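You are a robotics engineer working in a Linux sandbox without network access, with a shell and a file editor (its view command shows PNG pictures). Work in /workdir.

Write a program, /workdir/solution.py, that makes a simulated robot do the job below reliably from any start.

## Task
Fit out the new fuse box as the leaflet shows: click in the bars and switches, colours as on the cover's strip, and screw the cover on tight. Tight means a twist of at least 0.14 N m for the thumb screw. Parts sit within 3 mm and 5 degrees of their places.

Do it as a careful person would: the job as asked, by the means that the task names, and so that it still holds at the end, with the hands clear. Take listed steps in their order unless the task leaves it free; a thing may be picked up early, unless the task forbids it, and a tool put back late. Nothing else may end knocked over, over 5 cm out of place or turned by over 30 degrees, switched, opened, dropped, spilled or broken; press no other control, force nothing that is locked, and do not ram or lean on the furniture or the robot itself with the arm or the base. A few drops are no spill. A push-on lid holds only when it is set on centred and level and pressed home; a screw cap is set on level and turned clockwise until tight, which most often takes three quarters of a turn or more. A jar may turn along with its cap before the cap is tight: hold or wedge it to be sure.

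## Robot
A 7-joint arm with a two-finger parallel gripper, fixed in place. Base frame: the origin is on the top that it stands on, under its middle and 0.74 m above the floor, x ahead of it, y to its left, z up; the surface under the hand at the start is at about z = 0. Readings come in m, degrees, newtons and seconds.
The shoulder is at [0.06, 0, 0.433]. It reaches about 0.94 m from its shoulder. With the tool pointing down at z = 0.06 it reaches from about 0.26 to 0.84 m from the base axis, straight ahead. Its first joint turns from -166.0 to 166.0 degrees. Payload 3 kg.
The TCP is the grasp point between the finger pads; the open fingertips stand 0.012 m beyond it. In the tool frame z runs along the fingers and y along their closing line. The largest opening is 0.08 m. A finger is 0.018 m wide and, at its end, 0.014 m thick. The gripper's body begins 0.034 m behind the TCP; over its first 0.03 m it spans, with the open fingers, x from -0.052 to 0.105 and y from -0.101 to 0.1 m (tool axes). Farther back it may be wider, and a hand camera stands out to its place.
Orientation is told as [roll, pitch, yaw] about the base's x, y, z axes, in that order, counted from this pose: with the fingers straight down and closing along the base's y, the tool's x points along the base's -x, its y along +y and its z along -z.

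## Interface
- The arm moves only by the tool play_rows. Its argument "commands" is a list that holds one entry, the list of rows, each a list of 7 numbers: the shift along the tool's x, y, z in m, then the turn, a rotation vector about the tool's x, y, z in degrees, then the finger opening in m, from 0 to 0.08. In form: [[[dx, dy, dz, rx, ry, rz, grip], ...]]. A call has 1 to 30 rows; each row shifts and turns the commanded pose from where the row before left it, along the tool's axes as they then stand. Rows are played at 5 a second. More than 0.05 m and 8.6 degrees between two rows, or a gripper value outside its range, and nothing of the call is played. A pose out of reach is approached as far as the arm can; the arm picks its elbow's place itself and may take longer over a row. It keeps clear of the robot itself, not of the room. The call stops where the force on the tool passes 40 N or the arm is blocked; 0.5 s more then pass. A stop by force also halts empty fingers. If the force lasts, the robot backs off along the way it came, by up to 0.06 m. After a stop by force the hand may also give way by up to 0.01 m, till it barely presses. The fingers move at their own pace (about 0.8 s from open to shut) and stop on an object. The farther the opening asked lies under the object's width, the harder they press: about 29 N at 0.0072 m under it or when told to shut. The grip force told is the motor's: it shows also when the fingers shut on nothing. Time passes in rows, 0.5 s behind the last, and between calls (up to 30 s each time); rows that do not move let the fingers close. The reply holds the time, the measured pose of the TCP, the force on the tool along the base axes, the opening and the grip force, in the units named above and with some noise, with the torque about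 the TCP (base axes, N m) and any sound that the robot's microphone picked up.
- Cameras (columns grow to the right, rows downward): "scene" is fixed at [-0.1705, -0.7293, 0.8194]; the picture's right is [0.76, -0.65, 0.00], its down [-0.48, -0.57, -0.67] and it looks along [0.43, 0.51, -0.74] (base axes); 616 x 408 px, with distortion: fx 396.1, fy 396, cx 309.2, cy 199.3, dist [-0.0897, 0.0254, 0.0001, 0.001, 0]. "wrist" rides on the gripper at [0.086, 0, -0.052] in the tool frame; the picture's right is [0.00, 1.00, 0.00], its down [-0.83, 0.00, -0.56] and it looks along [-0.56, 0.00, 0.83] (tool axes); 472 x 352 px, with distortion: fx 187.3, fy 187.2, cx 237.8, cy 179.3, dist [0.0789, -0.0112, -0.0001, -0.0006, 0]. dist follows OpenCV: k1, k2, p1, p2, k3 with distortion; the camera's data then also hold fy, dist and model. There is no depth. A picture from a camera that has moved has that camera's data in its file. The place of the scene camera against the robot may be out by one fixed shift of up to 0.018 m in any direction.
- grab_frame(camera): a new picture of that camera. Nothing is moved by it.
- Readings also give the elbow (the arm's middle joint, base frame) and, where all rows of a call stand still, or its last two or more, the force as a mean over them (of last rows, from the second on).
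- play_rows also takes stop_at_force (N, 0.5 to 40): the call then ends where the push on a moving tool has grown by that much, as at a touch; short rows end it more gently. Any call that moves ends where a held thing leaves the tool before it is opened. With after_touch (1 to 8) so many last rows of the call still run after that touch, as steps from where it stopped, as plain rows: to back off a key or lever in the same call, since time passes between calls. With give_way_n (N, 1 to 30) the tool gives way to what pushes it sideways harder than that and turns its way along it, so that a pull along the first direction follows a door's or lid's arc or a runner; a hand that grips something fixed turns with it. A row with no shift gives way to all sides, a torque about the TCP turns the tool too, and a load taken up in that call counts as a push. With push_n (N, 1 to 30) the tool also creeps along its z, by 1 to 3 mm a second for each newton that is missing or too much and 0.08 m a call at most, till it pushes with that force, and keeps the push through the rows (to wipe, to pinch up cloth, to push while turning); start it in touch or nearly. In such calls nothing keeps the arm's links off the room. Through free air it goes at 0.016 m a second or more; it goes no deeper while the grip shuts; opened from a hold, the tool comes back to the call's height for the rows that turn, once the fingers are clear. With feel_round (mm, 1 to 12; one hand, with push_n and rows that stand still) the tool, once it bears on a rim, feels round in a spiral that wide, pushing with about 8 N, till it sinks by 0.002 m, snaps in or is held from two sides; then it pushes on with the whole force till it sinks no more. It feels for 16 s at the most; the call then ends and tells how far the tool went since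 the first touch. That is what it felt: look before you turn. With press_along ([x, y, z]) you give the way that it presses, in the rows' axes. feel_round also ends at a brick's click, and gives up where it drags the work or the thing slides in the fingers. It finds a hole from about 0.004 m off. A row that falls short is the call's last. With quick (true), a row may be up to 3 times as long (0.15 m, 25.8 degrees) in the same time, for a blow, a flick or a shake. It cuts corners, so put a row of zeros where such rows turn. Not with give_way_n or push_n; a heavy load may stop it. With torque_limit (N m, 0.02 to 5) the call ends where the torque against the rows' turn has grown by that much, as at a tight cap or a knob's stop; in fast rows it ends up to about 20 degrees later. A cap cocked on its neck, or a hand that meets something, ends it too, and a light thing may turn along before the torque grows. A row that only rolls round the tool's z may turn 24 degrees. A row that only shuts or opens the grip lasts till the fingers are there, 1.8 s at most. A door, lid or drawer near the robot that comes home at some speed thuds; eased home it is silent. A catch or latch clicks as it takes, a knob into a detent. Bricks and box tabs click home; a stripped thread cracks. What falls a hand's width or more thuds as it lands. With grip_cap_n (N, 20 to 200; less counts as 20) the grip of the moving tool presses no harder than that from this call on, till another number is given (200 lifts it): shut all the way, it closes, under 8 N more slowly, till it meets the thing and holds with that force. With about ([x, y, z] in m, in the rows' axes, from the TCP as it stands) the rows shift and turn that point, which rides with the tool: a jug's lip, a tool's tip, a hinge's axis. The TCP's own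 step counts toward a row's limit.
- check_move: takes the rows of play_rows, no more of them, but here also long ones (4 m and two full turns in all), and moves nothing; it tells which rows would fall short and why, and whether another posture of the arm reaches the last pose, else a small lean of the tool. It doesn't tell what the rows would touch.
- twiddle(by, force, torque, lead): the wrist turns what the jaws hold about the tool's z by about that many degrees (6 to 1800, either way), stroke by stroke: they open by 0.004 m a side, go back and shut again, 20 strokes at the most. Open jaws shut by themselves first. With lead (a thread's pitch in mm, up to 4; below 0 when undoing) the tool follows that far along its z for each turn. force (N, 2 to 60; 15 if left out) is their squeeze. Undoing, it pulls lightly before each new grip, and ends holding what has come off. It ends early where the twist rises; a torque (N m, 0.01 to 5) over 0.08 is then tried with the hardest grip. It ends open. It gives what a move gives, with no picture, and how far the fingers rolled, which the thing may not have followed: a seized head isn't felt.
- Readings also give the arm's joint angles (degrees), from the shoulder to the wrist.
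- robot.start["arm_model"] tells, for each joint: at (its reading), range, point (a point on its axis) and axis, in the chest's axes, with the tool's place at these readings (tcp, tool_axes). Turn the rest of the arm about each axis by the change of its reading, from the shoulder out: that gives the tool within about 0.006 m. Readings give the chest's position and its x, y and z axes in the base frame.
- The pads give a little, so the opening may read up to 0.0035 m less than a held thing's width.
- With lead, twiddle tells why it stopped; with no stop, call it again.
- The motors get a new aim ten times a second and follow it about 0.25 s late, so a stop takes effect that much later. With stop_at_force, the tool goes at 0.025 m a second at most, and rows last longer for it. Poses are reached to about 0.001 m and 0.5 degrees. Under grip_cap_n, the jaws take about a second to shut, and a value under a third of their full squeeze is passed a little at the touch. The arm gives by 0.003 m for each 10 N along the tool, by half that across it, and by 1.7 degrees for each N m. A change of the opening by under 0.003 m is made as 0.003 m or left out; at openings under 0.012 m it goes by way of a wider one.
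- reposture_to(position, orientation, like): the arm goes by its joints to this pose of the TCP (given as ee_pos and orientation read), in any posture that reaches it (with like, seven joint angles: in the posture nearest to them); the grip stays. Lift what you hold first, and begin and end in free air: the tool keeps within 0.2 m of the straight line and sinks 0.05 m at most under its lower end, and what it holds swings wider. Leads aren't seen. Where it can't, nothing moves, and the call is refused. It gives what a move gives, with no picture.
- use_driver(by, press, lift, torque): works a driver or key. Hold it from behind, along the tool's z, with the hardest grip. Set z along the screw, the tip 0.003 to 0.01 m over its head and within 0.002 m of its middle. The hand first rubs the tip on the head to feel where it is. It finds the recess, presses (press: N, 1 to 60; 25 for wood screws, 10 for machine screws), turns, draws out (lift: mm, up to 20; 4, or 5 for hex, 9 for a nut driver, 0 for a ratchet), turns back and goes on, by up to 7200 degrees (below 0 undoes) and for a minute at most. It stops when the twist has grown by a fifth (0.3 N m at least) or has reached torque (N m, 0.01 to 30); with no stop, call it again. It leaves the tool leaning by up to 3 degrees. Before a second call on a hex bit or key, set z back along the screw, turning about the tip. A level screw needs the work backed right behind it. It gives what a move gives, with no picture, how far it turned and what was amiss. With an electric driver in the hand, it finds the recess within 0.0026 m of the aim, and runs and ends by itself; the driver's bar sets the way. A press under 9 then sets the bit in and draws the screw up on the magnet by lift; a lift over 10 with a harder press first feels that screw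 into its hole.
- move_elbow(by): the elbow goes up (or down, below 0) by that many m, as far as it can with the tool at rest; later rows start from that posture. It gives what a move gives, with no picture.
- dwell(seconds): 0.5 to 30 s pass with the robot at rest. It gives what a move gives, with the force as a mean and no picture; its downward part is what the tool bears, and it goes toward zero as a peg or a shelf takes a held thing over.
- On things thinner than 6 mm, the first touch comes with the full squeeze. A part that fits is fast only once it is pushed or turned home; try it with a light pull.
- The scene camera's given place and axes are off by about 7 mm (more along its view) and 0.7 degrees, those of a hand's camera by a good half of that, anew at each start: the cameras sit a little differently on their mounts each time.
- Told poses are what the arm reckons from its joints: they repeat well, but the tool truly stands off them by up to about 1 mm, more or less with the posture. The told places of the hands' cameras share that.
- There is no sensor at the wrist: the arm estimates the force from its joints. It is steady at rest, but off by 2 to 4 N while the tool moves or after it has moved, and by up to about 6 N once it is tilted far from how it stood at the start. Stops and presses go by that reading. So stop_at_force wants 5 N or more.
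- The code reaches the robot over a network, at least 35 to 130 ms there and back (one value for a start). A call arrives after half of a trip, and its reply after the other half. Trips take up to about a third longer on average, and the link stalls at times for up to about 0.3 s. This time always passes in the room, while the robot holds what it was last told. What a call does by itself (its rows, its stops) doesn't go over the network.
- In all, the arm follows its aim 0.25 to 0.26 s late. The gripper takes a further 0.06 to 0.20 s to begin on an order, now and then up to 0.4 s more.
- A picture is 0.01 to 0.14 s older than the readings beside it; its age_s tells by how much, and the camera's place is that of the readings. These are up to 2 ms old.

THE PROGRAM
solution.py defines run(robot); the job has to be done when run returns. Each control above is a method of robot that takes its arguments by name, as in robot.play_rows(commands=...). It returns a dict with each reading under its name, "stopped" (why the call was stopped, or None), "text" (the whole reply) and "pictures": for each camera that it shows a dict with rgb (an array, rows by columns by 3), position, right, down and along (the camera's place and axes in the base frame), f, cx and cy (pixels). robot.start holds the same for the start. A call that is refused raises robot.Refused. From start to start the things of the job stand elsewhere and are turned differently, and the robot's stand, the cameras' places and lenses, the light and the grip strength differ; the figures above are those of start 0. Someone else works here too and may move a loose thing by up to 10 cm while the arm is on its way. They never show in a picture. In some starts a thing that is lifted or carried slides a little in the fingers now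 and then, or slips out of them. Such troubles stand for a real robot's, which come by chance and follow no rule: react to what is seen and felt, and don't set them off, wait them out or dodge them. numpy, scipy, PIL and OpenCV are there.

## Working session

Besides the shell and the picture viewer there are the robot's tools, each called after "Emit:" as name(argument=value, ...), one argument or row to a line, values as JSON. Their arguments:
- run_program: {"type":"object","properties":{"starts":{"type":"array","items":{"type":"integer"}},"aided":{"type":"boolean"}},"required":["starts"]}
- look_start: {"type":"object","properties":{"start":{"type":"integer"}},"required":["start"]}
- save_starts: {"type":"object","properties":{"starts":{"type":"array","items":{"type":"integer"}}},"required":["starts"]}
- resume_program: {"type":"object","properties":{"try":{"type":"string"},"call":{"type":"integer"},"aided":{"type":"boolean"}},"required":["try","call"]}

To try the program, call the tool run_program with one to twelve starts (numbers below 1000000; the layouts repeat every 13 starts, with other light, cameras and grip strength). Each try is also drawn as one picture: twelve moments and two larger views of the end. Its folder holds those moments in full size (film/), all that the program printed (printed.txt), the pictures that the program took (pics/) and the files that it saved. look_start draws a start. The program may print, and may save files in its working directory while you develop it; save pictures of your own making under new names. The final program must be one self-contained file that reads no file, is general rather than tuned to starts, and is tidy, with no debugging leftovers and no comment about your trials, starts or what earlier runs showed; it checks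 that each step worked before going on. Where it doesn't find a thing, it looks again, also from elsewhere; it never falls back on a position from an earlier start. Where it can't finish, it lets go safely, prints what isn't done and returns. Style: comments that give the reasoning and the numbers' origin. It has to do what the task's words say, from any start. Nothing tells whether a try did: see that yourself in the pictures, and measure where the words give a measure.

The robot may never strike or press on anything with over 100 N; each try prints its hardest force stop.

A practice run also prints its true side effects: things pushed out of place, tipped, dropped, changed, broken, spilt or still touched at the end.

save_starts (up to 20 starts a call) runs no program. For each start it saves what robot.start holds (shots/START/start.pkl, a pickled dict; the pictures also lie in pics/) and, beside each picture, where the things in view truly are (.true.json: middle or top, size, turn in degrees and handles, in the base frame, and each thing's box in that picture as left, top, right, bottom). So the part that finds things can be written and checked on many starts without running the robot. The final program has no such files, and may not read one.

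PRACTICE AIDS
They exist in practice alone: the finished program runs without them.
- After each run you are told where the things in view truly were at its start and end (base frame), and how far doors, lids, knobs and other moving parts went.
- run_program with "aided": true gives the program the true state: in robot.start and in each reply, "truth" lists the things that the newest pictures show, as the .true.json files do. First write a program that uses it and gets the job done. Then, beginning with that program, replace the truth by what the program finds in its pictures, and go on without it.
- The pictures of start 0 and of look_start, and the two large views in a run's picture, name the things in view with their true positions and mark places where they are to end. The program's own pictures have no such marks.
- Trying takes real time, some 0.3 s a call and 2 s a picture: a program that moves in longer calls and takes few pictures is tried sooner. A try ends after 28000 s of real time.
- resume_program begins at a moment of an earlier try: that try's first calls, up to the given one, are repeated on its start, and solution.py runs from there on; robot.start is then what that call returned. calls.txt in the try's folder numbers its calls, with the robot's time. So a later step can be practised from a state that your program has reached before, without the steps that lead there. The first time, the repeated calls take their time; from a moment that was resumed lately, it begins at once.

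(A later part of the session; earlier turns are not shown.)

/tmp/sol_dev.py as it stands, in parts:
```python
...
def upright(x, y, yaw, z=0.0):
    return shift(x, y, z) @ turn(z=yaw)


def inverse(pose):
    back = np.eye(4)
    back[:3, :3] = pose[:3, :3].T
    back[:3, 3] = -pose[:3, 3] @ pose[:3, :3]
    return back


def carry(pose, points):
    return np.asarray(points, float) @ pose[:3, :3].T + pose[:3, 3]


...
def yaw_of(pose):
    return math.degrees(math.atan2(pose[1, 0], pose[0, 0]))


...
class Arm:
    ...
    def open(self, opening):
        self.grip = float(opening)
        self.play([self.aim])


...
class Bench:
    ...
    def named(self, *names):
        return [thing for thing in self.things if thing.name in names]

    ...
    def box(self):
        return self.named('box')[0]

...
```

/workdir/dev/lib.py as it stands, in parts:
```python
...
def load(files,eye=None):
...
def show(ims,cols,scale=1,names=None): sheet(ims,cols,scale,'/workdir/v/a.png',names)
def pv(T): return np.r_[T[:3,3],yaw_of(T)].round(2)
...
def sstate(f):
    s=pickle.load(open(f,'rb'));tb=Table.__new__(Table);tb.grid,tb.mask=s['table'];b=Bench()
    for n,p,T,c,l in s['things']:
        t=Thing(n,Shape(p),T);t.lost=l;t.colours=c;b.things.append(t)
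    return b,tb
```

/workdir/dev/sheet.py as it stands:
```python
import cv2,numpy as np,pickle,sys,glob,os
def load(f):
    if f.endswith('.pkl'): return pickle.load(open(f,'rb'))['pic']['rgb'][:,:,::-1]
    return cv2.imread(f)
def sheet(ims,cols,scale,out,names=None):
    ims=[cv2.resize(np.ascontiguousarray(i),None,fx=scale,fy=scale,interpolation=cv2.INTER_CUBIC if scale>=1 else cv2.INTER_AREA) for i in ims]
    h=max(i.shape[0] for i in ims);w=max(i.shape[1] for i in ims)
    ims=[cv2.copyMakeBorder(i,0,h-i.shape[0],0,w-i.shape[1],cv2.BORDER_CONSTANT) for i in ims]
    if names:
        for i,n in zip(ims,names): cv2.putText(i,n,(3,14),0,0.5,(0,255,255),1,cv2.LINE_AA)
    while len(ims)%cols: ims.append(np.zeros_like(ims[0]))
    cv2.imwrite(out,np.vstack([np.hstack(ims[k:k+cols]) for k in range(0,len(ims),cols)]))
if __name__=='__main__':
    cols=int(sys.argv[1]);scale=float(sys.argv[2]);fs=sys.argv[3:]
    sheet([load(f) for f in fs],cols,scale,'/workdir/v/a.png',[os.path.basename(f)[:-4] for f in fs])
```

Emit:
run_program(
  starts=[38,39,40,41,42,43,44,45,46,47,48,49],
)

```text
start 38: the program ran to its end; ended at 0 s after 1 calls; force stops 0; side effects: none; picture: runs/027_start38/film.png
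truly, at the start (base frame, m): back box middle [0.345, 0.247, 0.038], turned 4.0 degrees; front cover middle [-0.03, 0.273, 0.025], turned -6.0 degrees; busbar middle [0.336, 0.425, 0.012], turned -15.0 degrees; earth bar middle [0.199, 0.415, 0.015], turned 19.0 degrees; mains isolator middle [0.589, 0.214, 0.035], turned -16.0 degrees; trip unit middle [0.587, 0.318, 0.035], turned -10.0 degrees; black circuit breaker middle [0.684, 0.34, 0.035], turned 1.0 degrees; blue circuit breaker middle [0.59, 0.086, 0.035], turned -18.0 degrees; blue circuit breaker middle [0.819, 0.39, 0.035], turned -19.0 degrees; black circuit breaker middle [0.69, 0.109, 0.035], turned 7.0 degrees; yellow circuit breaker middle [0.645, 0.339, 0.035], turned -3.0 degrees; blue circuit breaker middle [0.797, 0.195, 0.035], turned 31.0 degrees; orange circuit breaker middle [0.724, 0.318, 0.035], turned -8.0 degrees; green circuit breaker middle [0.704, 0.219, 0.035], turned -13.0 degrees; thumb screw middle [0.481, 0.437, 0.023], turned -23.0 degrees; thumb screw middle [0.527, 0.417, 0.023], turned -23.0 degrees
truly, at the end (base frame, m): back box middle [0.345, 0.247, 0.038], turned 4.0 degrees; front cover middle [-0.03, 0.273, 0.025], turned -6.0 degrees; busbar middle [0.336, 0.425, 0.012], turned -15.0 degrees; earth bar middle [0.199, 0.415, 0.015], turned 19.0 degrees; mains isolator middle [0.589, 0.214, 0.035], turned -16.0 degrees; trip unit middle [0.587, 0.318, 0.035], turned -10.0 degrees; black circuit breaker middle [0.684, 0.34, 0.035], turned 1.0 degrees; blue circuit breaker middle [0.59, 0.086, 0.035], turned -18.0 degrees; blue circuit breaker middle [0.819, 0.39, 0.035], turned -19.0 degrees; black circuit breaker middle [0.69, 0.109, 0.035], turned 7.0 degrees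; yellow circuit breaker middle [0.645, 0.339, 0.035], turned -3.0 degrees; blue circuit breaker middle [0.797, 0.195, 0.035], turned 31.0 degrees; orange circuit breaker middle [0.724, 0.318, 0.035], turned -8.0 degrees; green circuit breaker middle [0.704, 0.219, 0.035], turned -13.0 degrees; thumb screw middle [0.481, 0.437, 0.023], turned -23.0 degrees; thumb screw middle [0.527, 0.417, 0.023], turned -23.0 degrees
.py", line 1977, in _p
    r=_play(self,poses,**o)
  File "solution.py", line 748, in play
    self.read(self.robot.play_rows(commands=[self.rows(part, self.aim)], **options))
              ~~~~~~~~~~~~~~~~~~~~^^^^^^^^^^^^^^^^^^^^^^^^^^^^^^^^^^^^^^^^^^^^^^^^^
  File "solution.py", line 1934, in g
    try: r=getattr(s.r,n)(**k)
           ~~~~~~~~~~~~~~^^^^^
           ~~~~~~~~~~~~^^
Refused: 0.0801 is not a number from 0 to 0.08

start 39: the program ran to its end; ended at 1061 s after 569 calls; force stops 0; side effects: none; picture: runs/027_start39/film.png
truly, at the start (base frame, m): back box middle [0.283, -0.075, 0.038], turned -92.0 degrees; front cover middle [0.204, 0.331, 0.025], turned -80.0 degrees; busbar middle [0.417, -0.097, 0.012], turned -86.0 degrees; earth bar middle [0.465, 0.087, 0.015], turned -67.0 degrees; neutral bar middle [0.354, 0.273, 0.015], turned -72.0 degrees; mains isolator middle [0.219, -0.296, 0.035], turned -86.0 degrees; trip unit middle [0.358, -0.303, 0.035], turned -90.0 degrees; black circuit breaker middle [0.359, -0.4, 0.035], turned -85.0 degrees; blue circuit breaker middle [0.103, -0.344, 0.035], turned -75.0 degrees; blue circuit breaker middle [0.289, -0.533, 0.035], turned -78.0 degrees; black circuit breaker middle [0.193, -0.444, 0.035], turned -85.0 degrees; yellow circuit breaker middle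 [0.355, -0.353, 0.035], turned -79.0 degrees; blue circuit breaker middle [0.168, -0.534, 0.035], turned -107.0 degrees; orange circuit breaker middle [0.438, -0.461, 0.035], turned -108.0 degrees; green circuit breaker middle [0.148, -0.394, 0.035], turned -93.0 degrees; thumb screw middle [0.442, -0.237, 0.023], turned -85.0 degrees
truly, at the end (base frame, m): back box middle [0.366, 0.122, 0.038], turned -91.0 degrees; front cover middle [0.182, 0.47, 0.025], turned -80.0 degrees; busbar middle [0.333, 0.14, 0.03], turned -91.0 degrees; earth bar middle [0.427, 0.18, 0.033], turned -91.0 degrees; neutral bar middle [0.425, 0.06, 0.033], turned -91.0 degrees; mains isolator middle [0.365, 0.031, 0.066], turned -91.0 degrees; trip unit middle [0.468, -0.103, 0.035], turned -99.0 degrees; black circuit breaker middle [0.359, -0.4, 0.035], turned -85.0 degrees; blue circuit breaker middle [0.103, -0.344, 0.035], turned -75.0 degrees; blue circuit breaker middle [0.289, -0.533, 0.035], turned -78.0 degrees; black circuit breaker middle [0.193, -0.444, 0.035], turned -85.0 degrees; yellow circuit breaker middle [0.355, -0.353, 0.035], turned -79.0 degrees; blue circuit breaker middle [0.168, -0.534, 0.035], turned -107.0 degrees; orange circuit breaker middle [0.438, -0.461, 0.035], turned -108.0 degrees; green circuit breaker middle [0.148, -0.394, 0.035], turned -93.0 degrees; thumb screw middle [0.442, -0.237, 0.023], turned -85.0 degrees
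Not done: the purple switch and all after it, because there is no way to move the wide switch to a free spot.

start 40: the program ran to its end; ended at 1583 s after 755 calls; force stops 0; side effects: none; picture: runs/027_start40/film.png
truly, at the start (base frame, m): back box middle [0.232, -0.077, 0.038], turned -91.0 degrees; front cover middle [0.18, 0.33, 0.025], turned -69.0 degrees; busbar middle [0.404, -0.108, 0.012], turned -86.0 degrees; earth bar middle [0.369, 0.19, 0.015], turned -126.0 degrees; neutral bar middle [0.375, 0.279, 0.015], turned -116.0 degrees; mains isolator middle [0.157, -0.307, 0.035], turned -89.0 degrees; trip unit middle [0.309, -0.297, 0.035], turned -102.0 degrees; black circuit breaker middle [0.441, -0.38, 0.035], turned -83.0 degrees; blue circuit breaker middle [0.207, -0.362, 0.035], turned -91.0 degrees; blue circuit breaker middle [0.388, -0.507, 0.035], turned -69.0 degrees; black circuit breaker middle [0.172, -0.446, 0.035], turned -82.0 degrees; yellow circuit breaker middle [0.331, -0.375, 0.035], turned -91.0 degrees; blue circuit breaker middle [0.222, -0.53, 0.035], turned -66.0 degrees; orange circuit breaker middle [0.293, -0.447, 0.035], turned -98.0 degrees; green circuit breaker middle [0.168, -0.4, 0.035], turned -85.0 degrees; thumb screw middle [0.457, -0.184, 0.023], turned -75.0 degrees
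truly, at the end (base frame, m): back box middle [0.377, 0.105, 0.038], turned -91.0 degrees; front cover middle [0.377, 0.106, 0.071], turned -91.0 degrees; mains isolator middle [0.375, 0.015, 0.066], turned -91.0 degrees; trip unit middle [0.375, 0.051, 0.066], turned -92.0 degrees; black circuit breaker middle [0.376, 0.078, 0.066], turned -91.0 degrees; blue circuit breaker middle [0.376, 0.096, 0.066], turned -91.0 degrees; blue circuit breaker middle [0.378, 0.168, 0.066], turned -91.0 degrees; black circuit breaker middle [0.377, 0.133, 0.066], turned -92.0 degrees; yellow circuit breaker middle [0.378, 0.15, 0.066], turned -91.0 degrees; blue circuit breaker middle [0.377, 0.114, 0.066], turned -91.0 degrees; thumb screw middle [0.374, -0.028, 0.08], turned 75.0 degrees; screw rack middle [0.464, -0.208, 0.011], turned -74.0 degrees; leaflet middle [0.627, -0.053, 0.133], turned -87.0 degrees

start 41: the program ran to its end; ended at 0 s after 1 calls; force stops 0; side effects: none; picture: runs/027_start41/film.png
truly, at the start (base frame, m): back box middle [0.536, 0.214, 0.038], turned -140.0 degrees; front cover middle [0.738, 0.525, 0.025], turned -114.0 degrees; busbar middle [0.663, 0.105, 0.012], turned -111.0 degrees; earth bar middle [0.776, 0.225, 0.015], turned -130.0 degrees; neutral bar middle [0.868, 0.227, 0.015], turned -134.0 degrees; mains isolator middle [0.362, 0.077, 0.035], turned -137.0 degrees; trip unit middle [0.435, -0.002, 0.035], turned -123.0 degrees; black circuit breaker middle [0.537, -0.122, 0.035], turned -162.0 degrees; blue circuit breaker middle [0.238, 0.093, 0.035], turned -118.0 degrees; blue circuit breaker middle [0.374, -0.249, 0.035], turned -110.0 degrees; black circuit breaker middle [0.277, -0.049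, 0.035], turned -132.0 degrees; yellow circuit breaker middle [0.39, -0.099, 0.035], turned -144.0 degrees; blue circuit breaker middle [0.222, -0.124, 0.035], turned -105.0 degrees; orange circuit breaker middle [0.335, -0.135, 0.035], turned -139.0 degrees; green circuit breaker middle [0.323, -0.007, 0.035], turned -122.0 degrees; thumb screw middle [0.625, -0.032, 0.023], turned -140.0 degrees
truly, at the end (base frame, m): back box middle [0.536, 0.214, 0.038], turned -140.0 degrees; front cover middle [0.738, 0.525, 0.025], turned -114.0 degrees; busbar middle [0.663, 0.105, 0.012], turned -111.0 degrees; earth bar middle [0.776, 0.225, 0.015], turned -130.0 degrees; neutral bar middle [0.868, 0.227, 0.015], turned -134.0 degrees; mains isolator middle [0.362, 0.077, 0.035], turned -137.0 degrees; trip unit middle [0.435, -0.002, 0.035], turned -123.0 degrees; black circuit breaker middle [0.537, -0.122, 0.035], turned -162.0 degrees; blue circuit breaker middle [0.238, 0.093, 0.035], turned -118.0 degrees; blue circuit breaker middle [0.374, -0.249, 0.035], turned -110.0 degrees; black circuit breaker middle [0.277, -0.049, 0.035], turned -132.0 degrees; yellow circuit breaker middle [0.39, -0.099, 0.035], turned -144.0 degrees; blue circuit breaker middle [0.222, -0.124, 0.035], turned -105.0 degrees; orange circuit breaker middle [0.335, -0.135, 0.035], turned -139.0 degrees; green circuit breaker middle [0.323, -0.007, 0.035], turned -122.0 degrees; thumb screw middle [0.625, -0.032, 0.023], turned -140.0 degrees
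.py", line 1977, in _p
    r=_play(self,poses,**o)
  File "solution.py", line 748, in play
    self.read(self.robot.play_rows(commands=[self.rows(part, self.aim)], **options))
              ~~~~~~~~~~~~~~~~~~~~^^^^^^^^^^^^^^^^^^^^^^^^^^^^^^^^^^^^^^^^^^^^^^^^^
  File "solution.py", line 1934, in g
    try: r=getattr(s.r,n)(**k)
           ~~~~~~~~~~~~~~^^^^^
           ~~~~~~~~~~~~^^
Refused: 0.0801 is not a number from 0 to 0.08

start 42: the program ran to its end; ended at 877 s after 477 calls; force stops 3, the hardest at 197 N; side effects: none; picture: runs/027_start42/film.png
truly, at the start (base frame, m): back box middle [0.253, -0.144, 0.038], turned -86.0 degrees; front cover middle [0.236, 0.234, 0.025], turned -75.0 degrees; busbar middle [0.427, -0.162, 0.012], turned -106.0 degrees; earth bar middle [0.421, -0.012, 0.015], turned -118.0 degrees; neutral bar middle [0.499, 0.062, 0.015], turned -108.0 degrees; mains isolator middle [0.172, -0.387, 0.035], turned -96.0 degrees; trip unit middle [0.284, -0.395, 0.035], turned -110.0 degrees; black circuit breaker middle [0.373, -0.502, 0.035], turned -83.0 degrees; blue circuit breaker middle [0.16, -0.452, 0.035], turned -72.0 degrees; blue circuit breaker middle [0.443, -0.604, 0.035], turned -51.0 degrees; black circuit breaker middle [0.179, -0.536, 0.035], turned -96.0 degrees; yellow circuit breaker middle [0.387, -0.445, 0.035], turned -107.0 degrees; blue circuit breaker middle [0.079, -0.578, 0.035], turned -96.0 degrees; orange circuit breaker middle [0.291, -0.594, 0.035], turned -102.0 degrees; green circuit breaker middle [0.21, -0.497, 0.035], turned -90.0 degrees; thumb screw middle [0.45, -0.295, 0.023], turned -57.0 degrees
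truly, at the end (base frame, m): back box middle [0.398, -0.006, 0.038], turned -86.0 degrees; front cover middle [0.237, 0.355, 0.025], turned 5.0 degrees; busbar middle [0.363, 0.01, 0.03], turned -86.0 degrees; earth bar middle [0.454, 0.058, 0.033], turned -86.0 degrees; neutral bar middle [0.461, -0.062, 0.033], turned -87.0 degrees; mains isolator middle [0.404, -0.096, 0.066], turned -86.0 degrees; trip unit middle [0.401, -0.06, 0.066], turned -86.0 degrees; black circuit breaker middle [0.4, -0.033, 0.066], turned -86.0 degrees; blue circuit breaker middle [0.398, -0.015, 0.066], turned -86.0 degrees; blue circuit breaker middle [0.397, 0.003, 0.066], turned -86.0 degrees; black circuit breaker middle [0.179, -0.536, 0.035], turned -96.0 degrees; yellow circuit breaker middle [0.387, -0.445, 0.035], turned -107.0 degrees; blue circuit breaker middle [0.079, -0.578, 0.035], turned -96.0 degrees; orange circuit breaker middle [0.291, -0.594, 0.035], turned -102.0 degrees; green circuit breaker middle [0.21, -0.497, 0.035], turned -90.0 degrees; thumb screw middle [0.45, -0.295, 0.023], turned -57.0 degrees
Not done: the black switch and all after it, because there is no way to move the breaker to a free spot.

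start 43: the program ran to its end; ended at 1402 s after 686 calls; force stops 0; side effects: none; picture: runs/027_start43/film.png
truly, at the start (base frame, m): back box middle [0.267, -0.059, 0.038], turned -99.0 degrees; front cover middle [0.198, 0.318, 0.025], turned -72.0 degrees; busbar middle [0.438, 0.006, 0.012], turned -90.0 degrees; earth bar middle [0.487, 0.1, 0.015], turned -93.0 degrees; neutral bar middle [0.403, 0.257, 0.015], turned -105.0 degrees; mains isolator middle [0.211, -0.293, 0.035], turned -93.0 degrees; trip unit middle [0.34, -0.296, 0.035], turned -93.0 degrees; black circuit breaker middle [0.312, -0.403, 0.035], turned -85.0 degrees; blue circuit breaker middle [0.128, -0.351, 0.035], turned -85.0 degrees; blue circuit breaker middle [0.451, -0.485, 0.035], turned -111.0 degrees; black circuit breaker middle [0.316, -0.489, 0.035], turned -78.0 degrees; yellow circuit breaker middle [0.359, -0.352, 0.035], turned -80.0 degrees; blue circuit breaker middle [0.122, -0.503, 0.035], turned -73.0 degrees; orange circuit breaker middle [0.416, -0.43, 0.035], turned -90.0 degrees; green circuit breaker middle [0.137, -0.41, 0.035], turned -119.0 degrees; thumb screw middle [0.477, -0.153, 0.023], turned -95.0 degrees
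truly, at the end (base frame, m): back box middle [0.373, 0.127, 0.038], turned -98.0 degrees; front cover middle [0.374, 0.128, 0.071], turned -98.0 degrees; mains isolator middle [0.36, 0.038, 0.066], turned -99.0 degrees; trip unit middle [0.365, 0.074, 0.066], turned -98.0 degrees; black circuit breaker middle [0.369, 0.101, 0.066], turned -98.0 degrees; blue circuit breaker middle [0.372, 0.119, 0.066], turned -98.0 degrees; blue circuit breaker middle [0.374, 0.136, 0.066], turned -98.0 degrees; black circuit breaker middle [0.377, 0.154, 0.066], turned -99.0 degrees; yellow circuit breaker middle [0.38, 0.172, 0.066], turned -99.0 degrees; blue circuit breaker middle [0.382, 0.19, 0.066], turned -99.0 degrees; thumb screw middle [0.354, -0.004, 0.08], turned 34.0 degrees; screw rack middle [0.474, -0.178, 0.011], turned -96.0 degrees; leaflet middle [0.63, -0.06, 0.133], turned -89.0 degrees

start 44: the program ran to its end; ended at 1640 s after 784 calls; force stops 1, the hardest at 40 N; side effects: none; picture: runs/027_start44/film.png
truly, at the start (base frame, m): back box middle [0.258, -0.158, 0.038], turned -103.0 degrees; front cover middle [0.242, 0.252, 0.025], turned -108.0 degrees; busbar middle [0.431, -0.155, 0.012], turned -84.0 degrees; earth bar middle [0.433, 0.02, 0.015], turned -59.0 degrees; neutral bar middle [0.479, 0.135, 0.015], turned -119.0 degrees; mains isolator middle [0.149, -0.389, 0.035], turned -108.0 degrees; trip unit middle [0.253, -0.392, 0.035], turned -90.0 degrees; black circuit breaker middle [0.399, -0.491, 0.035], turned -87.0 degrees; blue circuit breaker middle [0.222, -0.455, 0.035], turned -93.0 degrees; blue circuit breaker middle [0.422, -0.602, 0.035], turned -120.0 degrees; black circuit breaker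 middle [0.112, -0.501, 0.035], turned -122.0 degrees; yellow circuit breaker middle [0.408, -0.445, 0.035], turned -101.0 degrees; blue circuit breaker middle [0.236, -0.622, 0.035], turned -105.0 degrees; orange circuit breaker middle [0.31, -0.532, 0.035], turned -86.0 degrees; green circuit breaker middle [0.21, -0.508, 0.035], turned -91.0 degrees; thumb screw middle [0.433, -0.275, 0.023], turned -90.0 degrees
truly, at the end (base frame, m): back box middle [0.265, -0.315, 0.038], turned -98.0 degrees; front cover middle [0.265, -0.315, 0.071], turned -98.0 degrees; mains isolator middle [0.253, -0.405, 0.066], turned -98.0 degrees; trip unit middle [0.258, -0.369, 0.066], turned -98.0 degrees; blue circuit breaker middle [0.264, -0.324, 0.066], turned -98.0 degrees; black circuit breaker middle [0.261, -0.342, 0.066], turned -98.0 degrees; thumb screw middle [0.247, -0.447, 0.08], turned -154.0 degrees; screw rack middle [0.433, -0.299, 0.011], turned -89.0 degrees; leaflet middle [0.598, -0.243, 0.133], turned -84.0 degrees

start 45: the program ran to its end; ended at 1017 s after 594 calls; force stops 0; side effects: none; picture: runs/027_start45/film.png
truly, at the start (base frame, m): back box middle [0.288, -0.173, 0.038], turned -92.0 degrees; front cover middle [0.22, 0.187, 0.025], turned -83.0 degrees; busbar middle [0.425, -0.134, 0.012], turned -84.0 degrees; earth bar middle [0.378, 0.095, 0.015], turned -90.0 degrees; neutral bar middle [0.426, 0.094, 0.015], turned -98.0 degrees; mains isolator middle [0.084, -0.285, 0.035], turned -57.0 degrees; trip unit middle [0.346, -0.393, 0.035], turned -91.0 degrees; black circuit breaker middle [0.343, -0.492, 0.035], turned -80.0 degrees; blue circuit breaker middle [0.09, -0.38, 0.035], turned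 -84.0 degrees; blue circuit breaker middle [0.416, -0.588, 0.035], turned -105.0 degrees; black circuit breaker middle [0.103, -0.445, 0.035], turned -113.0 degrees; yellow circuit breaker middle [0.243, -0.419, 0.035], turned -81.0 degrees; blue circuit breaker middle [0.266, -0.642, 0.035], turned -114.0 degrees; orange circuit breaker middle [0.461, -0.435, 0.035], turned -73.0 degrees; green circuit breaker middle [0.121, -0.521, 0.035], turned -122.0 degrees; thumb screw middle [0.45, -0.287, 0.023], turned -97.0 degrees
truly, at the end (base frame, m): back box middle [0.283, -0.318, 0.038], turned -92.0 degrees; front cover middle [0.22, 0.187, 0.025], turned -83.0 degrees; busbar middle [0.25, -0.299, 0.03], turned -92.0 degrees; earth bar middle [0.346, -0.261, 0.033], turned -92.0 degrees; neutral bar middle [0.341, -0.38, 0.033], turned -92.0 degrees; mains isolator middle [0.28, -0.408, 0.066], turned -92.0 degrees; trip unit middle [0.281, -0.373, 0.066], turned -93.0 degrees; black circuit breaker middle [0.282, -0.345, 0.066], turned -92.0 degrees; blue circuit breaker middle [0.283, -0.328, 0.066], turned -92.0 degrees; blue circuit breaker middle [0.284, -0.309, 0.066], turned -93.0 degrees; black circuit breaker middle [0.285, -0.291, 0.066], turned -92.0 degrees; yellow circuit breaker middle [0.285, -0.273, 0.066], turned -92.0 degrees; blue circuit breaker middle [0.286, -0.255, 0.066], turned -92.0 degrees; orange circuit breaker middle [0.468, -0.433, 0.009], turned 14.0 degrees; green circuit breaker middle [0.121, -0.521, 0.035], turned -122.0 degrees; thumb screw middle [0.45, -0.287, 0.023], turned -97.0 degrees
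Not done: the orange switch and all after it, because the fingers met something on the way down to the breaker.

start 46: the program ran to its end; ended at 1561 s after 728 calls; force stops 0; side effects: none; picture: runs/027_start46/film.png
truly, at the start (base frame, m): back box middle [0.248, -0.047, 0.038], turned -80.0 degrees; front cover middle [0.188, 0.345, 0.025], turned -76.0 degrees; busbar middle [0.456, -0.023, 0.012], turned -90.0 degrees; earth bar middle [0.352, 0.208, 0.015], turned -56.0 degrees; neutral bar middle [0.452, 0.174, 0.015], turned -95.0 degrees; mains isolator middle [0.23, -0.301, 0.035], turned -93.0 degrees; trip unit middle [0.342, -0.277, 0.035], turned -77.0 degrees; black circuit breaker middle [0.316, -0.392, 0.035], turned -83.0 degrees; blue circuit breaker middle [0.128, -0.258, 0.035], turned -91.0 degrees; blue circuit breaker middle [0.368, -0.528, 0.035], turned -111.0 degrees; black circuit breaker middle [0.187, -0.445, 0.035], turned -76.0 degrees; yellow circuit breaker middle [0.429, -0.366, 0.035], turned -76.0 degrees; blue circuit breaker middle [0.159, -0.52, 0.035], turned -115.0 degrees; orange circuit breaker middle [0.307, -0.45, 0.035], turned -100.0 degrees; green circuit breaker middle [0.103, -0.324, 0.035], turned -114.0 degrees; thumb screw middle [0.439, -0.228, 0.023], turned -97.0 degrees
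truly, at the end (base frame, m): back box middle [0.339, 0.174, 0.038], turned -81.0 degrees; front cover middle [0.339, 0.175, 0.071], turned -80.0 degrees; mains isolator middle [0.354, 0.085, 0.066], turned -81.0 degrees; trip unit middle [0.348, 0.12, 0.066], turned -81.0 degrees; black circuit breaker middle [0.343, 0.147, 0.066], turned -81.0 degrees; blue circuit breaker middle [0.341, 0.165, 0.066], turned -81.0 degrees; blue circuit breaker middle [0.338, 0.183, 0.066], turned -81.0 degrees; black circuit breaker middle [0.335, 0.201, 0.066], turned -81.0 degrees; yellow circuit breaker middle [0.332, 0.218, 0.066], turned -80.0 degrees; blue circuit breaker middle [0.329, 0.236, 0.066], turned -81.0 degrees; orange circuit breaker middle [0.326, 0.254, 0.066], turned -80.0 degrees; green circuit breaker middle [0.323, 0.271, 0.066], turned -80.0 degrees; thumb screw middle [0.318, 0.305, 0.08], turned -53.0 degrees; thumb screw middle [0.361, 0.043, 0.08], turned -74.0 degrees; leaflet middle [0.613, -0.016, 0.133], turned -80.0 degrees; screw rack middle [0.435, -0.253, 0.011], turned -97.0 degrees

start 47: the program ran to its end; ended at 1505 s after 699 calls; force stops 0; side effects: none; picture: runs/027_start47/film.png
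truly, at the start (base frame, m): back box middle [0.251, -0.047, 0.038], turned -84.0 degrees; front cover middle [0.206, 0.328, 0.025], turned -72.0 degrees; busbar middle [0.42, -0.011, 0.012], turned -94.0 degrees; earth bar middle [0.412, 0.14, 0.015], turned -121.0 degrees; neutral bar middle [0.376, 0.24, 0.015], turned -91.0 degrees; mains isolator middle [0.156, -0.259, 0.035], turned -87.0 degrees; trip unit middle [0.304, -0.267, 0.035], turned -103.0 degrees; black circuit breaker middle [0.334, -0.4, 0.035], turned -95.0 degrees; blue circuit breaker middle [0.209, -0.328, 0.035], turned -97.0 degrees; blue circuit breaker middle [0.435, -0.444, 0.035], turned -76.0 degrees; black circuit breaker middle [0.085, -0.342, 0.035], turned -119.0 degrees; yellow circuit breaker middle [0.309, -0.352, 0.035], turned -87.0 degrees; blue circuit breaker middle [0.217, -0.508, 0.035], turned -57.0 degrees; orange circuit breaker middle [0.232, -0.445, 0.035], turned -91.0 degrees; green circuit breaker middle [0.21, -0.405, 0.035], turned -96.0 degrees; thumb screw middle [0.441, -0.179, 0.023], turned -66.0 degrees
truly, at the end (base frame, m): back box middle [0.346, 0.151, 0.038], turned -84.0 degrees; front cover middle [0.347, 0.15, 0.071], turned -84.0 degrees; mains isolator middle [0.355, 0.061, 0.066], turned -84.0 degrees; trip unit middle [0.352, 0.098, 0.066], turned -84.0 degrees; black circuit breaker middle [0.344, 0.178, 0.066], turned -85.0 degrees; blue circuit breaker middle [0.347, 0.142, 0.066], turned -84.0 degrees; blue circuit breaker middle [0.345, 0.16, 0.066], turned -84.0 degrees; black circuit breaker middle [0.349, 0.124, 0.066], turned -84.0 degrees; yellow circuit breaker middle [0.342, 0.196, 0.066], turned -84.0 degrees; blue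 circuit breaker middle [0.34, 0.214, 0.066], turned -84.0 degrees; orange circuit breaker middle [0.338, 0.232, 0.066], turned -84.0 degrees; green circuit breaker middle [0.336, 0.25, 0.066], turned -84.0 degrees; thumb screw middle [0.333, 0.284, 0.08], turned -76.0 degrees; thumb screw middle [0.359, 0.019, 0.08], turned 72.0 degrees; leaflet middle [0.61, -0.001, 0.133], turned -89.0 degrees; screw rack middle [0.451, -0.202, 0.011], turned -66.0 degrees

start 48: the program ran to its end; ended at 1680 s after 814 calls; force stops 0; side effects: none; picture: runs/027_start48/film.png
truly, at the start (base frame, m): back box middle [0.26, -0.056, 0.038], turned -85.0 degrees; front cover middle [0.183, 0.343, 0.025], turned -100.0 degrees; busbar middle [0.426, -0.038, 0.012], turned -89.0 degrees; earth bar middle [0.44, 0.101, 0.015], turned -81.0 degrees; mains isolator middle [0.156, -0.284, 0.035], turned -115.0 degrees; trip unit middle [0.35, -0.281, 0.035], turned -104.0 degrees; black circuit breaker middle [0.387, -0.398, 0.035], turned -108.0 degrees; blue circuit breaker middle [0.179, -0.359, 0.035], turned -96.0 degrees; blue circuit breaker middle [0.321, -0.516, 0.035], turned -77.0 degrees; black circuit breaker middle [0.127, -0.432, 0.035], turned -89.0 degrees; yellow circuit breaker middle [0.297, -0.346, 0.035], turned -90.0 degrees; blue circuit breaker middle [0.194, -0.534, 0.035], turned -128.0 degrees; orange circuit breaker middle [0.29, -0.45, 0.035], turned -92.0 degrees; green circuit breaker middle [0.21, -0.397, 0.035], turned -90.0 degrees; thumb screw middle [0.44, -0.183, 0.023], turned -95.0 degrees; thumb screw middle [0.436, -0.233, 0.023], turned -95.0 degrees
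truly, at the end (base frame, m): back box middle [0.333, 0.196, 0.038], turned -85.0 degrees; front cover middle [0.333, 0.197, 0.071], turned -85.0 degrees; mains isolator middle [0.341, 0.108, 0.066], turned -86.0 degrees; trip unit middle [0.338, 0.143, 0.066], turned -86.0 degrees; black circuit breaker middle [0.335, 0.17, 0.066], turned -86.0 degrees; blue circuit breaker middle [0.334, 0.187, 0.066], turned -86.0 degrees; blue circuit breaker middle [0.328, 0.259, 0.066], turned -85.0 degrees; black circuit breaker middle [0.331, 0.223, 0.066], turned -86.0 degrees; yellow circuit breaker middle [0.329, 0.241, 0.066], turned -85.0 degrees; blue circuit breaker middle [0.332, 0.205, 0.066], turned -85.0 degrees; orange circuit breaker middle [0.326, 0.277, 0.066], turned -86.0 degrees; green circuit breaker middle [0.325, 0.295, 0.066], turned -85.0 degrees; thumb screw middle [0.322, 0.329, 0.08], turned 70.0 degrees; thumb screw middle [0.344, 0.064, 0.08], turned -74.0 degrees; leaflet middle [0.6, -0.077, 0.133], turned -85.0 degrees; screw rack middle [0.438, -0.208, 0.011], turned -95.0 degrees

start 49: the program ran to its end; ended at 424 s after 205 calls; force stops 0; side effects: fb busbar is still touched; picture: runs/027_start49/film.png
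truly, at the start (base frame, m): back box middle [0.271, -0.038, 0.038], turned -95.0 degrees; front cover middle [0.18, 0.336, 0.025], turned -66.0 degrees; busbar middle [0.437, -0.069, 0.012], turned -74.0 degrees; earth bar middle [0.449, 0.126, 0.015], turned -68.0 degrees; neutral bar middle [0.421, 0.278, 0.015], turned -91.0 degrees; mains isolator middle [0.198, -0.266, 0.035], turned -98.0 degrees; trip unit middle [0.347, -0.292, 0.035], turned -100.0 degrees; black circuit breaker middle [0.438, -0.393, 0.035], turned -85.0 degrees; blue circuit breaker middle [0.205, -0.341, 0.035], turned -79.0 degrees; blue circuit breaker middle [0.304, -0.538, 0.035], turned -99.0 degrees; black circuit breaker middle [0.096, -0.401, 0.035], turned -55.0 degrees; yellow circuit breaker middle [0.318, -0.378, 0.035], turned -65.0 degrees; blue circuit breaker middle [0.321, -0.481, 0.035], turned -91.0 degrees; orange circuit breaker middle [0.196, -0.472, 0.035], turned -51.0 degrees; green circuit breaker middle [0.195, -0.405, 0.035], turned -92.0 degrees; thumb screw middle [0.437, -0.192, 0.023], turned -91.0 degrees
truly, at the end (base frame, m): back box middle [0.271, -0.038, 0.038], turned -95.0 degrees; front cover middle [0.094, 0.429, 0.025], turned -66.0 degrees; busbar middle [0.451, 0.105, 0.189], turned -65.0 degrees; earth bar middle [0.449, 0.126, 0.015], turned -68.0 degrees; neutral bar middle [0.421, 0.278, 0.015], turned -91.0 degrees; mains isolator middle [0.198, -0.266, 0.035], turned -98.0 degrees; trip unit middle [0.347, -0.292, 0.035], turned -100.0 degrees; black circuit breaker middle [0.438, -0.393, 0.035], turned -85.0 degrees; blue circuit breaker middle [0.205, -0.341, 0.035], turned -79.0 degrees; blue circuit breaker middle [0.304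, -0.538, 0.035], turned -99.0 degrees; black circuit breaker middle [0.096, -0.401, 0.035], turned -55.0 degrees; yellow circuit breaker middle [0.318, -0.378, 0.035], turned -65.0 degrees; blue circuit breaker middle [0.321, -0.481, 0.035], turned -91.0 degrees; orange circuit breaker middle [0.196, -0.472, 0.035], turned -51.0 degrees; green circuit breaker middle [0.195, -0.405, 0.035], turned -92.0 degrees; thumb screw middle [0.437, -0.192, 0.023], turned -91.0 degrees
Not done: bringing the box within reach and all after it, because there is no way to move the busbar to a free spot.
```

```bash
cd /workdir/dev; cat > lh <<'E'
#!/bin/bash
# lh RUN from to [width]: compact slice
/workdir/dev/lg $1 400 | awk -v a=$2 -v b=$3 '$1>=a && $1<=b' | grep -v "refresh box [TN].*moved \[-\?0[ .][-0-9. ]*\]\|> {'push_n'.*w [0-9.]* $\|push_home\|^ *[0-9]* [a-z ]*@\|refresh .* True.*moved \[-\?[012][ .]" | sed -E 's/hold (True|False) \[([0-9.]+),[^]]*\]/hold \1 \2/; s/orientation.*torque: \[[^]]*\]//; s/\(([0-9.]+), [0-9]+\)/\1/g; s/\[(fingers|box)@.*//; s/([0-9])\.[0-9]([], ])/\1\2/g' | uniq -f1 | cut -c1-${4:-170}
E
chmod +x lh; grep -n "limit at" ../runs/027_start42/log.txt | cut -c1-200; ./lg 027_start42 | grep -n "TROUBLE\|=== step" | uniq -f2 | cut -c1-110 | head -40
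```

```text
24:  57   > play_ro {} [ 673.6 -423.   273.1] F [-0.3, -1.4, 1.8] w 0.0 STOP stopped in row 3: the force on the tool passed its limit at 197 N (the readings are from after the stop); the   
147: 220    > play_ro {'stop_at_force': 30} [397.   47.8  38.8] F [2.4, 0.1, -8.3] w 3.1 STOP stopped in row 7: the force on the tool passed its limit at 40 N (the readings are from after the stop); t
227: 321    > play_ro {'push_n': 8, 'feel_round': 2} [363.8  13.1  50.3] F [0.3, -1.3, 1.5] w 0.7 STOP stopped in row 6: the force on the tool passed its limit at 48 N (the readings are from after the
1: 0 === step 0 clock 0.0 cpu 0
10: 57 TROUBLE the arm was stopped on its way
36: 99 === step 1 clock 195.1 cpu 140
40: 111 === step 2 clock 213.9 cpu 141
121: 248 === step 3 clock 465.8 cpu 166
138: 272 === step 4 clock 504.6 cpu 166
157: 301 === step 5 clock 564.5 cpu 168
186: 336 === step 6 clock 625.9 cpu 171
206: 363 === step 7 clock 670.7 cpu 173
225: 389 === step 8 clock 708.7 cpu 175
246: 416 === step 9 clock 751.6 cpu 178
265: 442 === step 10 clock 792.6 cpu 182
284: 468 === step 11 clock 836.2 cpu 186
290: 469 TROUBLE there is no way to move the breaker to a free spot
```

```bash
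cd /workdir/dev; ./lh 027_start42 0 112 200; grep -n "leaflet@" ../runs/027_start42/log.txt | head -3 | cut -c1-150; sed -n '50,58p' ../runs/027_start42/calls.txt; ls ../runs/027_start42/p00[0-6]*
```

```text
 0 === step 0 clock 0 cpu 0
 1 survey
 22 untwist [15, -24, -55, 148, -26, 49, -72] -> [-21, -14, -17, 149, -6, 45, -88]
 23 untwist [-21, -14, -17, 149, -6, 45, -88] -> [-37, -14, -2, 149, -0, 45, -92]
 39 untwist [-60, -13, 29, 150, 10, 41, 67] -> [-33, -11, 1, 150, 0, 40, 73]
 45 untwist [-18, 5, 24, 150, -4, 24, -43] -> [5, 4, 0, 150, 0, 24, -46]
 53 refresh breaker False [0.24, 0.18] moved [0 0 0 0 0 0.]
 57 > {} [673 -423 273] F [-0, -1, 1] w 0 STOP the force on the tool passed its limit at 197 N (the readings are from after the stop); the 
 57 TROUBLE the arm was stopped on its way
 58 survey
 78 untwist [48, -0, 49, 130, 0, 75, -0] -> [48, -0, 49, 130, 0, 74, -0]
 80 untwist [-15, -15, -23, 149, -8, 45, -86] -> [-37, -14, -1, 149, -0, 45, -92]
 96 untwist [-58, -12, 26, 150, 8, 41, 68] -> [-33, -11, 1, 150, 0, 40, 74]
 99 complete [box,cover,screw rack] [,,]
 99 fix [-2 -1 2 -0 -0 -0] cpu 140
 99 === step 1 clock 195 cpu 140
 100 read_cover
 103 untwist [6, 4, 41, 152, -7, 24, 5] -> [47, 3, 1, 152, 0, 24, -0]
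 111 ['green', 'orange', 'blue', 'yellow', 'black', 'blue', 'blue', 'black', 'purple', 'red']
 111 === step 2 clock 213 cpu 141
 112 place_box
 112 make_way cover@[236 234 -0 0 -0 -74] [397 67 45 0 0 -85] 
 112 shift_cover cover@[236 234 -0 0 -0 -74] [397 67 45 0 0 -85] 
 112 set_aside cover@[236 234 -0 0 -0 -74] [397 67 45 0 0 -85] 
47:  99   leaflet@[ 537.2 -151.4    0.    46.5  -47.2  -81.6] 
74: 112    shift_cover cover@[236.1 234.1  -0.1  -0.   -0.1 -74.9] [397.   67.4  45.1   0.   -0.  -85.6] [box@[288.9 -91.4   0.1   0.   -0.  -85.6],bo
50 128.9 s play_rows
51 129.0 s check_move
52 130.2 s play_rows
53 130.3 s grab_frame
54 132.3 s play_rows
55 135.8 s play_rows
56 135.9 s check_move
57 137.0 s play_rows
58 137.8 s play_rows
../runs/027_start42/p0003.pkl
../runs/027_start42/p0005.pkl
../runs/027_start42/p0007.pkl
../runs/027_start42/p0009.pkl
../runs/027_start42/p0011.pkl
../runs/027_start42/p0013.pkl
../runs/027_start42/p0015.pkl
../runs/027_start42/p0017.pkl
../runs/027_start42/p0019.pkl
../runs/027_start42/p0026.pkl
../runs/027_start42/p0031.pkl
../runs/027_start42/p0036.pkl
../runs/027_start42/p0042.pkl
../runs/027_start42/p0048.pkl
../runs/027_start42/p0053.pkl
../runs/027_start42/p0060.pkl
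../runs/027_start42/p0062.pkl
../runs/027_start42/p0064.pkl
../runs/027_start42/p0066.pkl
../runs/027_start42/p0068.pkl
```

```bash
cd /workdir/dev; python - <<'E'
import cv2,glob
from sheet import sheet
ims=[cv2.imread(f'/workdir/shots/{n}/pics/000_scene.png') for n in (0,2,3,5,6,7,9,11,12)]
sheet(ims,3,.75,'/workdir/v/a.png',[str(n) for n in (0,2,3,5,6,7,9,11,12)])
E
```

```text
(no output)
```

View /workdir/v/a.png

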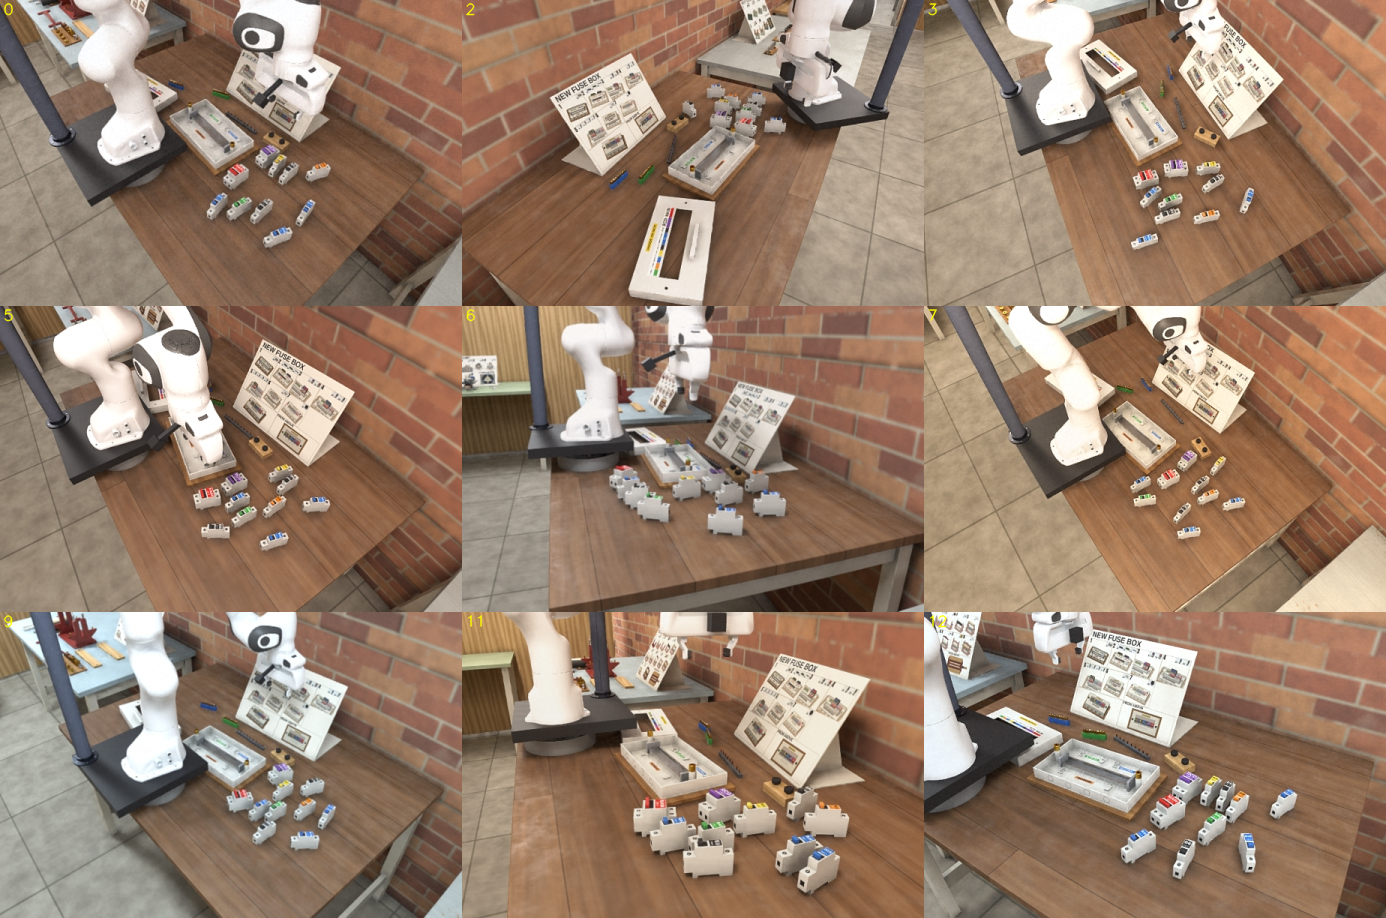

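```bash
cd /workdir/dev; cat > t34.py <<'E'
from lib import *
L={}
for f in sorted(glob.glob('/workdir/runs/02[2-7]_start*/s01.pkl')):
    b,tb=sstate(f);n=int(f.split('start')[1].split('/')[0])%13
    if b.named('leaflet'): L[n]=(b.box.pose,b.named('leaflet')[0].pose)
ims=[]
for n in sorted(L):
    s=pickle.load(open(f'/workdir/shots/{n}/start.pkl','rb'))['pictures']['scene'];B,F=L[n]
    foot=upright(*F[:2,3],yaw_of(F));sc=.26
    u,v=np.meshgrid(np.arange(340),np.arange(230));P=carry(foot,np.stack([(u-170)/sc,(110-v)/sc,0*u],-1))/1000
    R=np.array([s['right'],s['down'],s['along']]);c=(P-s['position'])@R.T;K=np.array([[s['f'],0,s['cx']],[0,s['f'],s['cy']],[0,0,1.]])
    uv=cv2.projectPoints(c.reshape(-1,3),np.zeros(3),np.zeros(3),K,np.array(s.get('dist',[0]*5),float))[0].reshape(*u.shape,2).astype(np.float32)
    im=cv2.remap(np.ascontiguousarray(s['rgb'][:,:,::-1]),uv[...,0],uv[...,1],cv2.INTER_LINEAR)
    for y in (0,100,200,300): cv2.line(im,(0,int(110-y*sc)),(340,int(110-y*sc)),(0,255,0) if y else (0,255,255),1)
    ims.append(im);print(n,pv(inverse(B)@foot).round())
show(ims,4,1,[str(n) for n in sorted(L)])
E
OMP_NUM_THREADS=1 python t34.py
```

```text
0 [ 23. 230.   0.   4.]
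1 [-24. 298.  -0.   4.]
2 [-67. 299.  -0.   8.]
3 [ 29. 283.  -0.  -5.]
4 [-37. 265.   0.  10.]
5 [ 40. 259.  -0.  19.]
6 [-87. 214.  -0.   3.]
7 [ 30. 269.   0.   0.]
8 [-18. 266.   0.  -4.]
9 [ 50. 239.   0.  -1.]
10 [ 51. 236.  -0.   9.]
11 [ 30. 275.  -0. -10.]
12 [-107.  257.   -0.   -5.]
```

View /workdir/v/a.png

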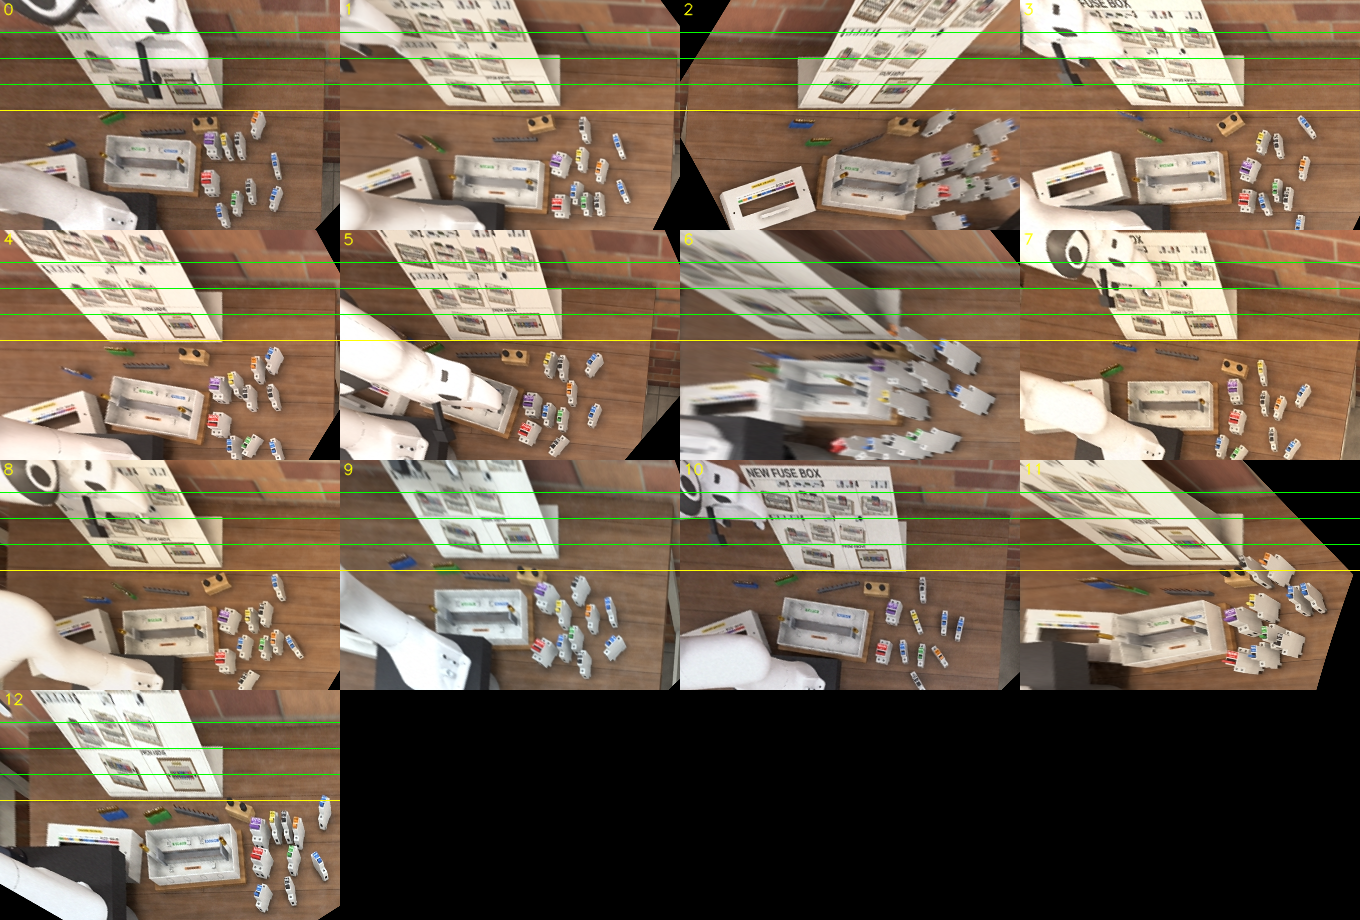

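```bash
cd /workdir/dev; ./lh 027_start42 466 472 | head -12; echo; ./lg 027_start39 | grep "TROUBLE\|=== step\|CHECK\|SHORT" | uniq -f1 | cut -c1-230 | head -30; echo;  ./lg 027_start49 300| grep "TROUBLE\|=== step\|CHECK\|SHORT" | uniq -f1 | cut -c1-230 | head -16
```

```text
 466 clicked [-9 -0 30 0 -0 0 ]
 468 === step 11 clock 836 cpu 186
 469 fit_switch [black,1,-27.00]
 469 NO REACH
 469 make_way breaker@[801 -490 0 0 0 64 ] [396 21 30 0 0 -86]
 469 set_aside breaker@[801 -490 0 0 0 64 ] [396 21 30 0 0 -86] []
 469 TROUBLE there is no way to move the breaker to a free spot
 470 fit_switch [black,1,-27.00]
 470 NO REACH
 470 make_way breaker@[801 -490 0 0 0 64 ] [396 21 30 0 0 -86]
 470 set_aside breaker@[801 -490 0 0 0 64 ] [396 21 30 0 0 -86] []
 470 TROUBLE there is no way to move the breaker to a free spot

 0 === step 0 clock 0.0 cpu 0
 166 === step 1 clock 303.6 cpu 169
 179 === step 2 clock 320.1 cpu 169
 284 SHORT [455 123.1 48.3 108.9 -111.8 29.3] [450 123.5 47 109 -111.5 29.1] [11.1, 38.1, 10.6, 132.7, -60.9, 40.1, -10.7] clock: 521.2 ee_pos: [0.45, 0.1235, 0.047] orie
 287 SHORT [450 123.5 129.9 109 -111.5 29.1] [454.3 123.9 132.2 109 -111.5 29.2] [7.8, 23.7, 15.4, 139.0, -51.3, 44.7, -20.4] clock: 524.9 ee_pos: [0.4543, 0.1239, 0.1322
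 295 === step 3 clock 535.6 cpu 189
 305 TROUBLE the neutral bar is not in the fingers
 402 === step 4 clock 720.1 cpu 197
 430 === step 5 clock 777.4 cpu 198
 454 === step 6 clock 814.7 cpu 200
 466 TROUBLE the wide switch is not in the fingers
 544 === step 7 clock 978.5 cpu 229
 556 TROUBLE the wide switch is not in the fingers
 562 TROUBLE there is no way to move the wide switch to a free spot

 0 === step 0 clock 0.0 cpu 0
 94 === step 1 clock 194.4 cpu 156
 107 === step 2 clock 214.7 cpu 156
 138 TROUBLE the busbar is not in the fingers
 200 TROUBLE there is no way to move the busbar to a free spot
```

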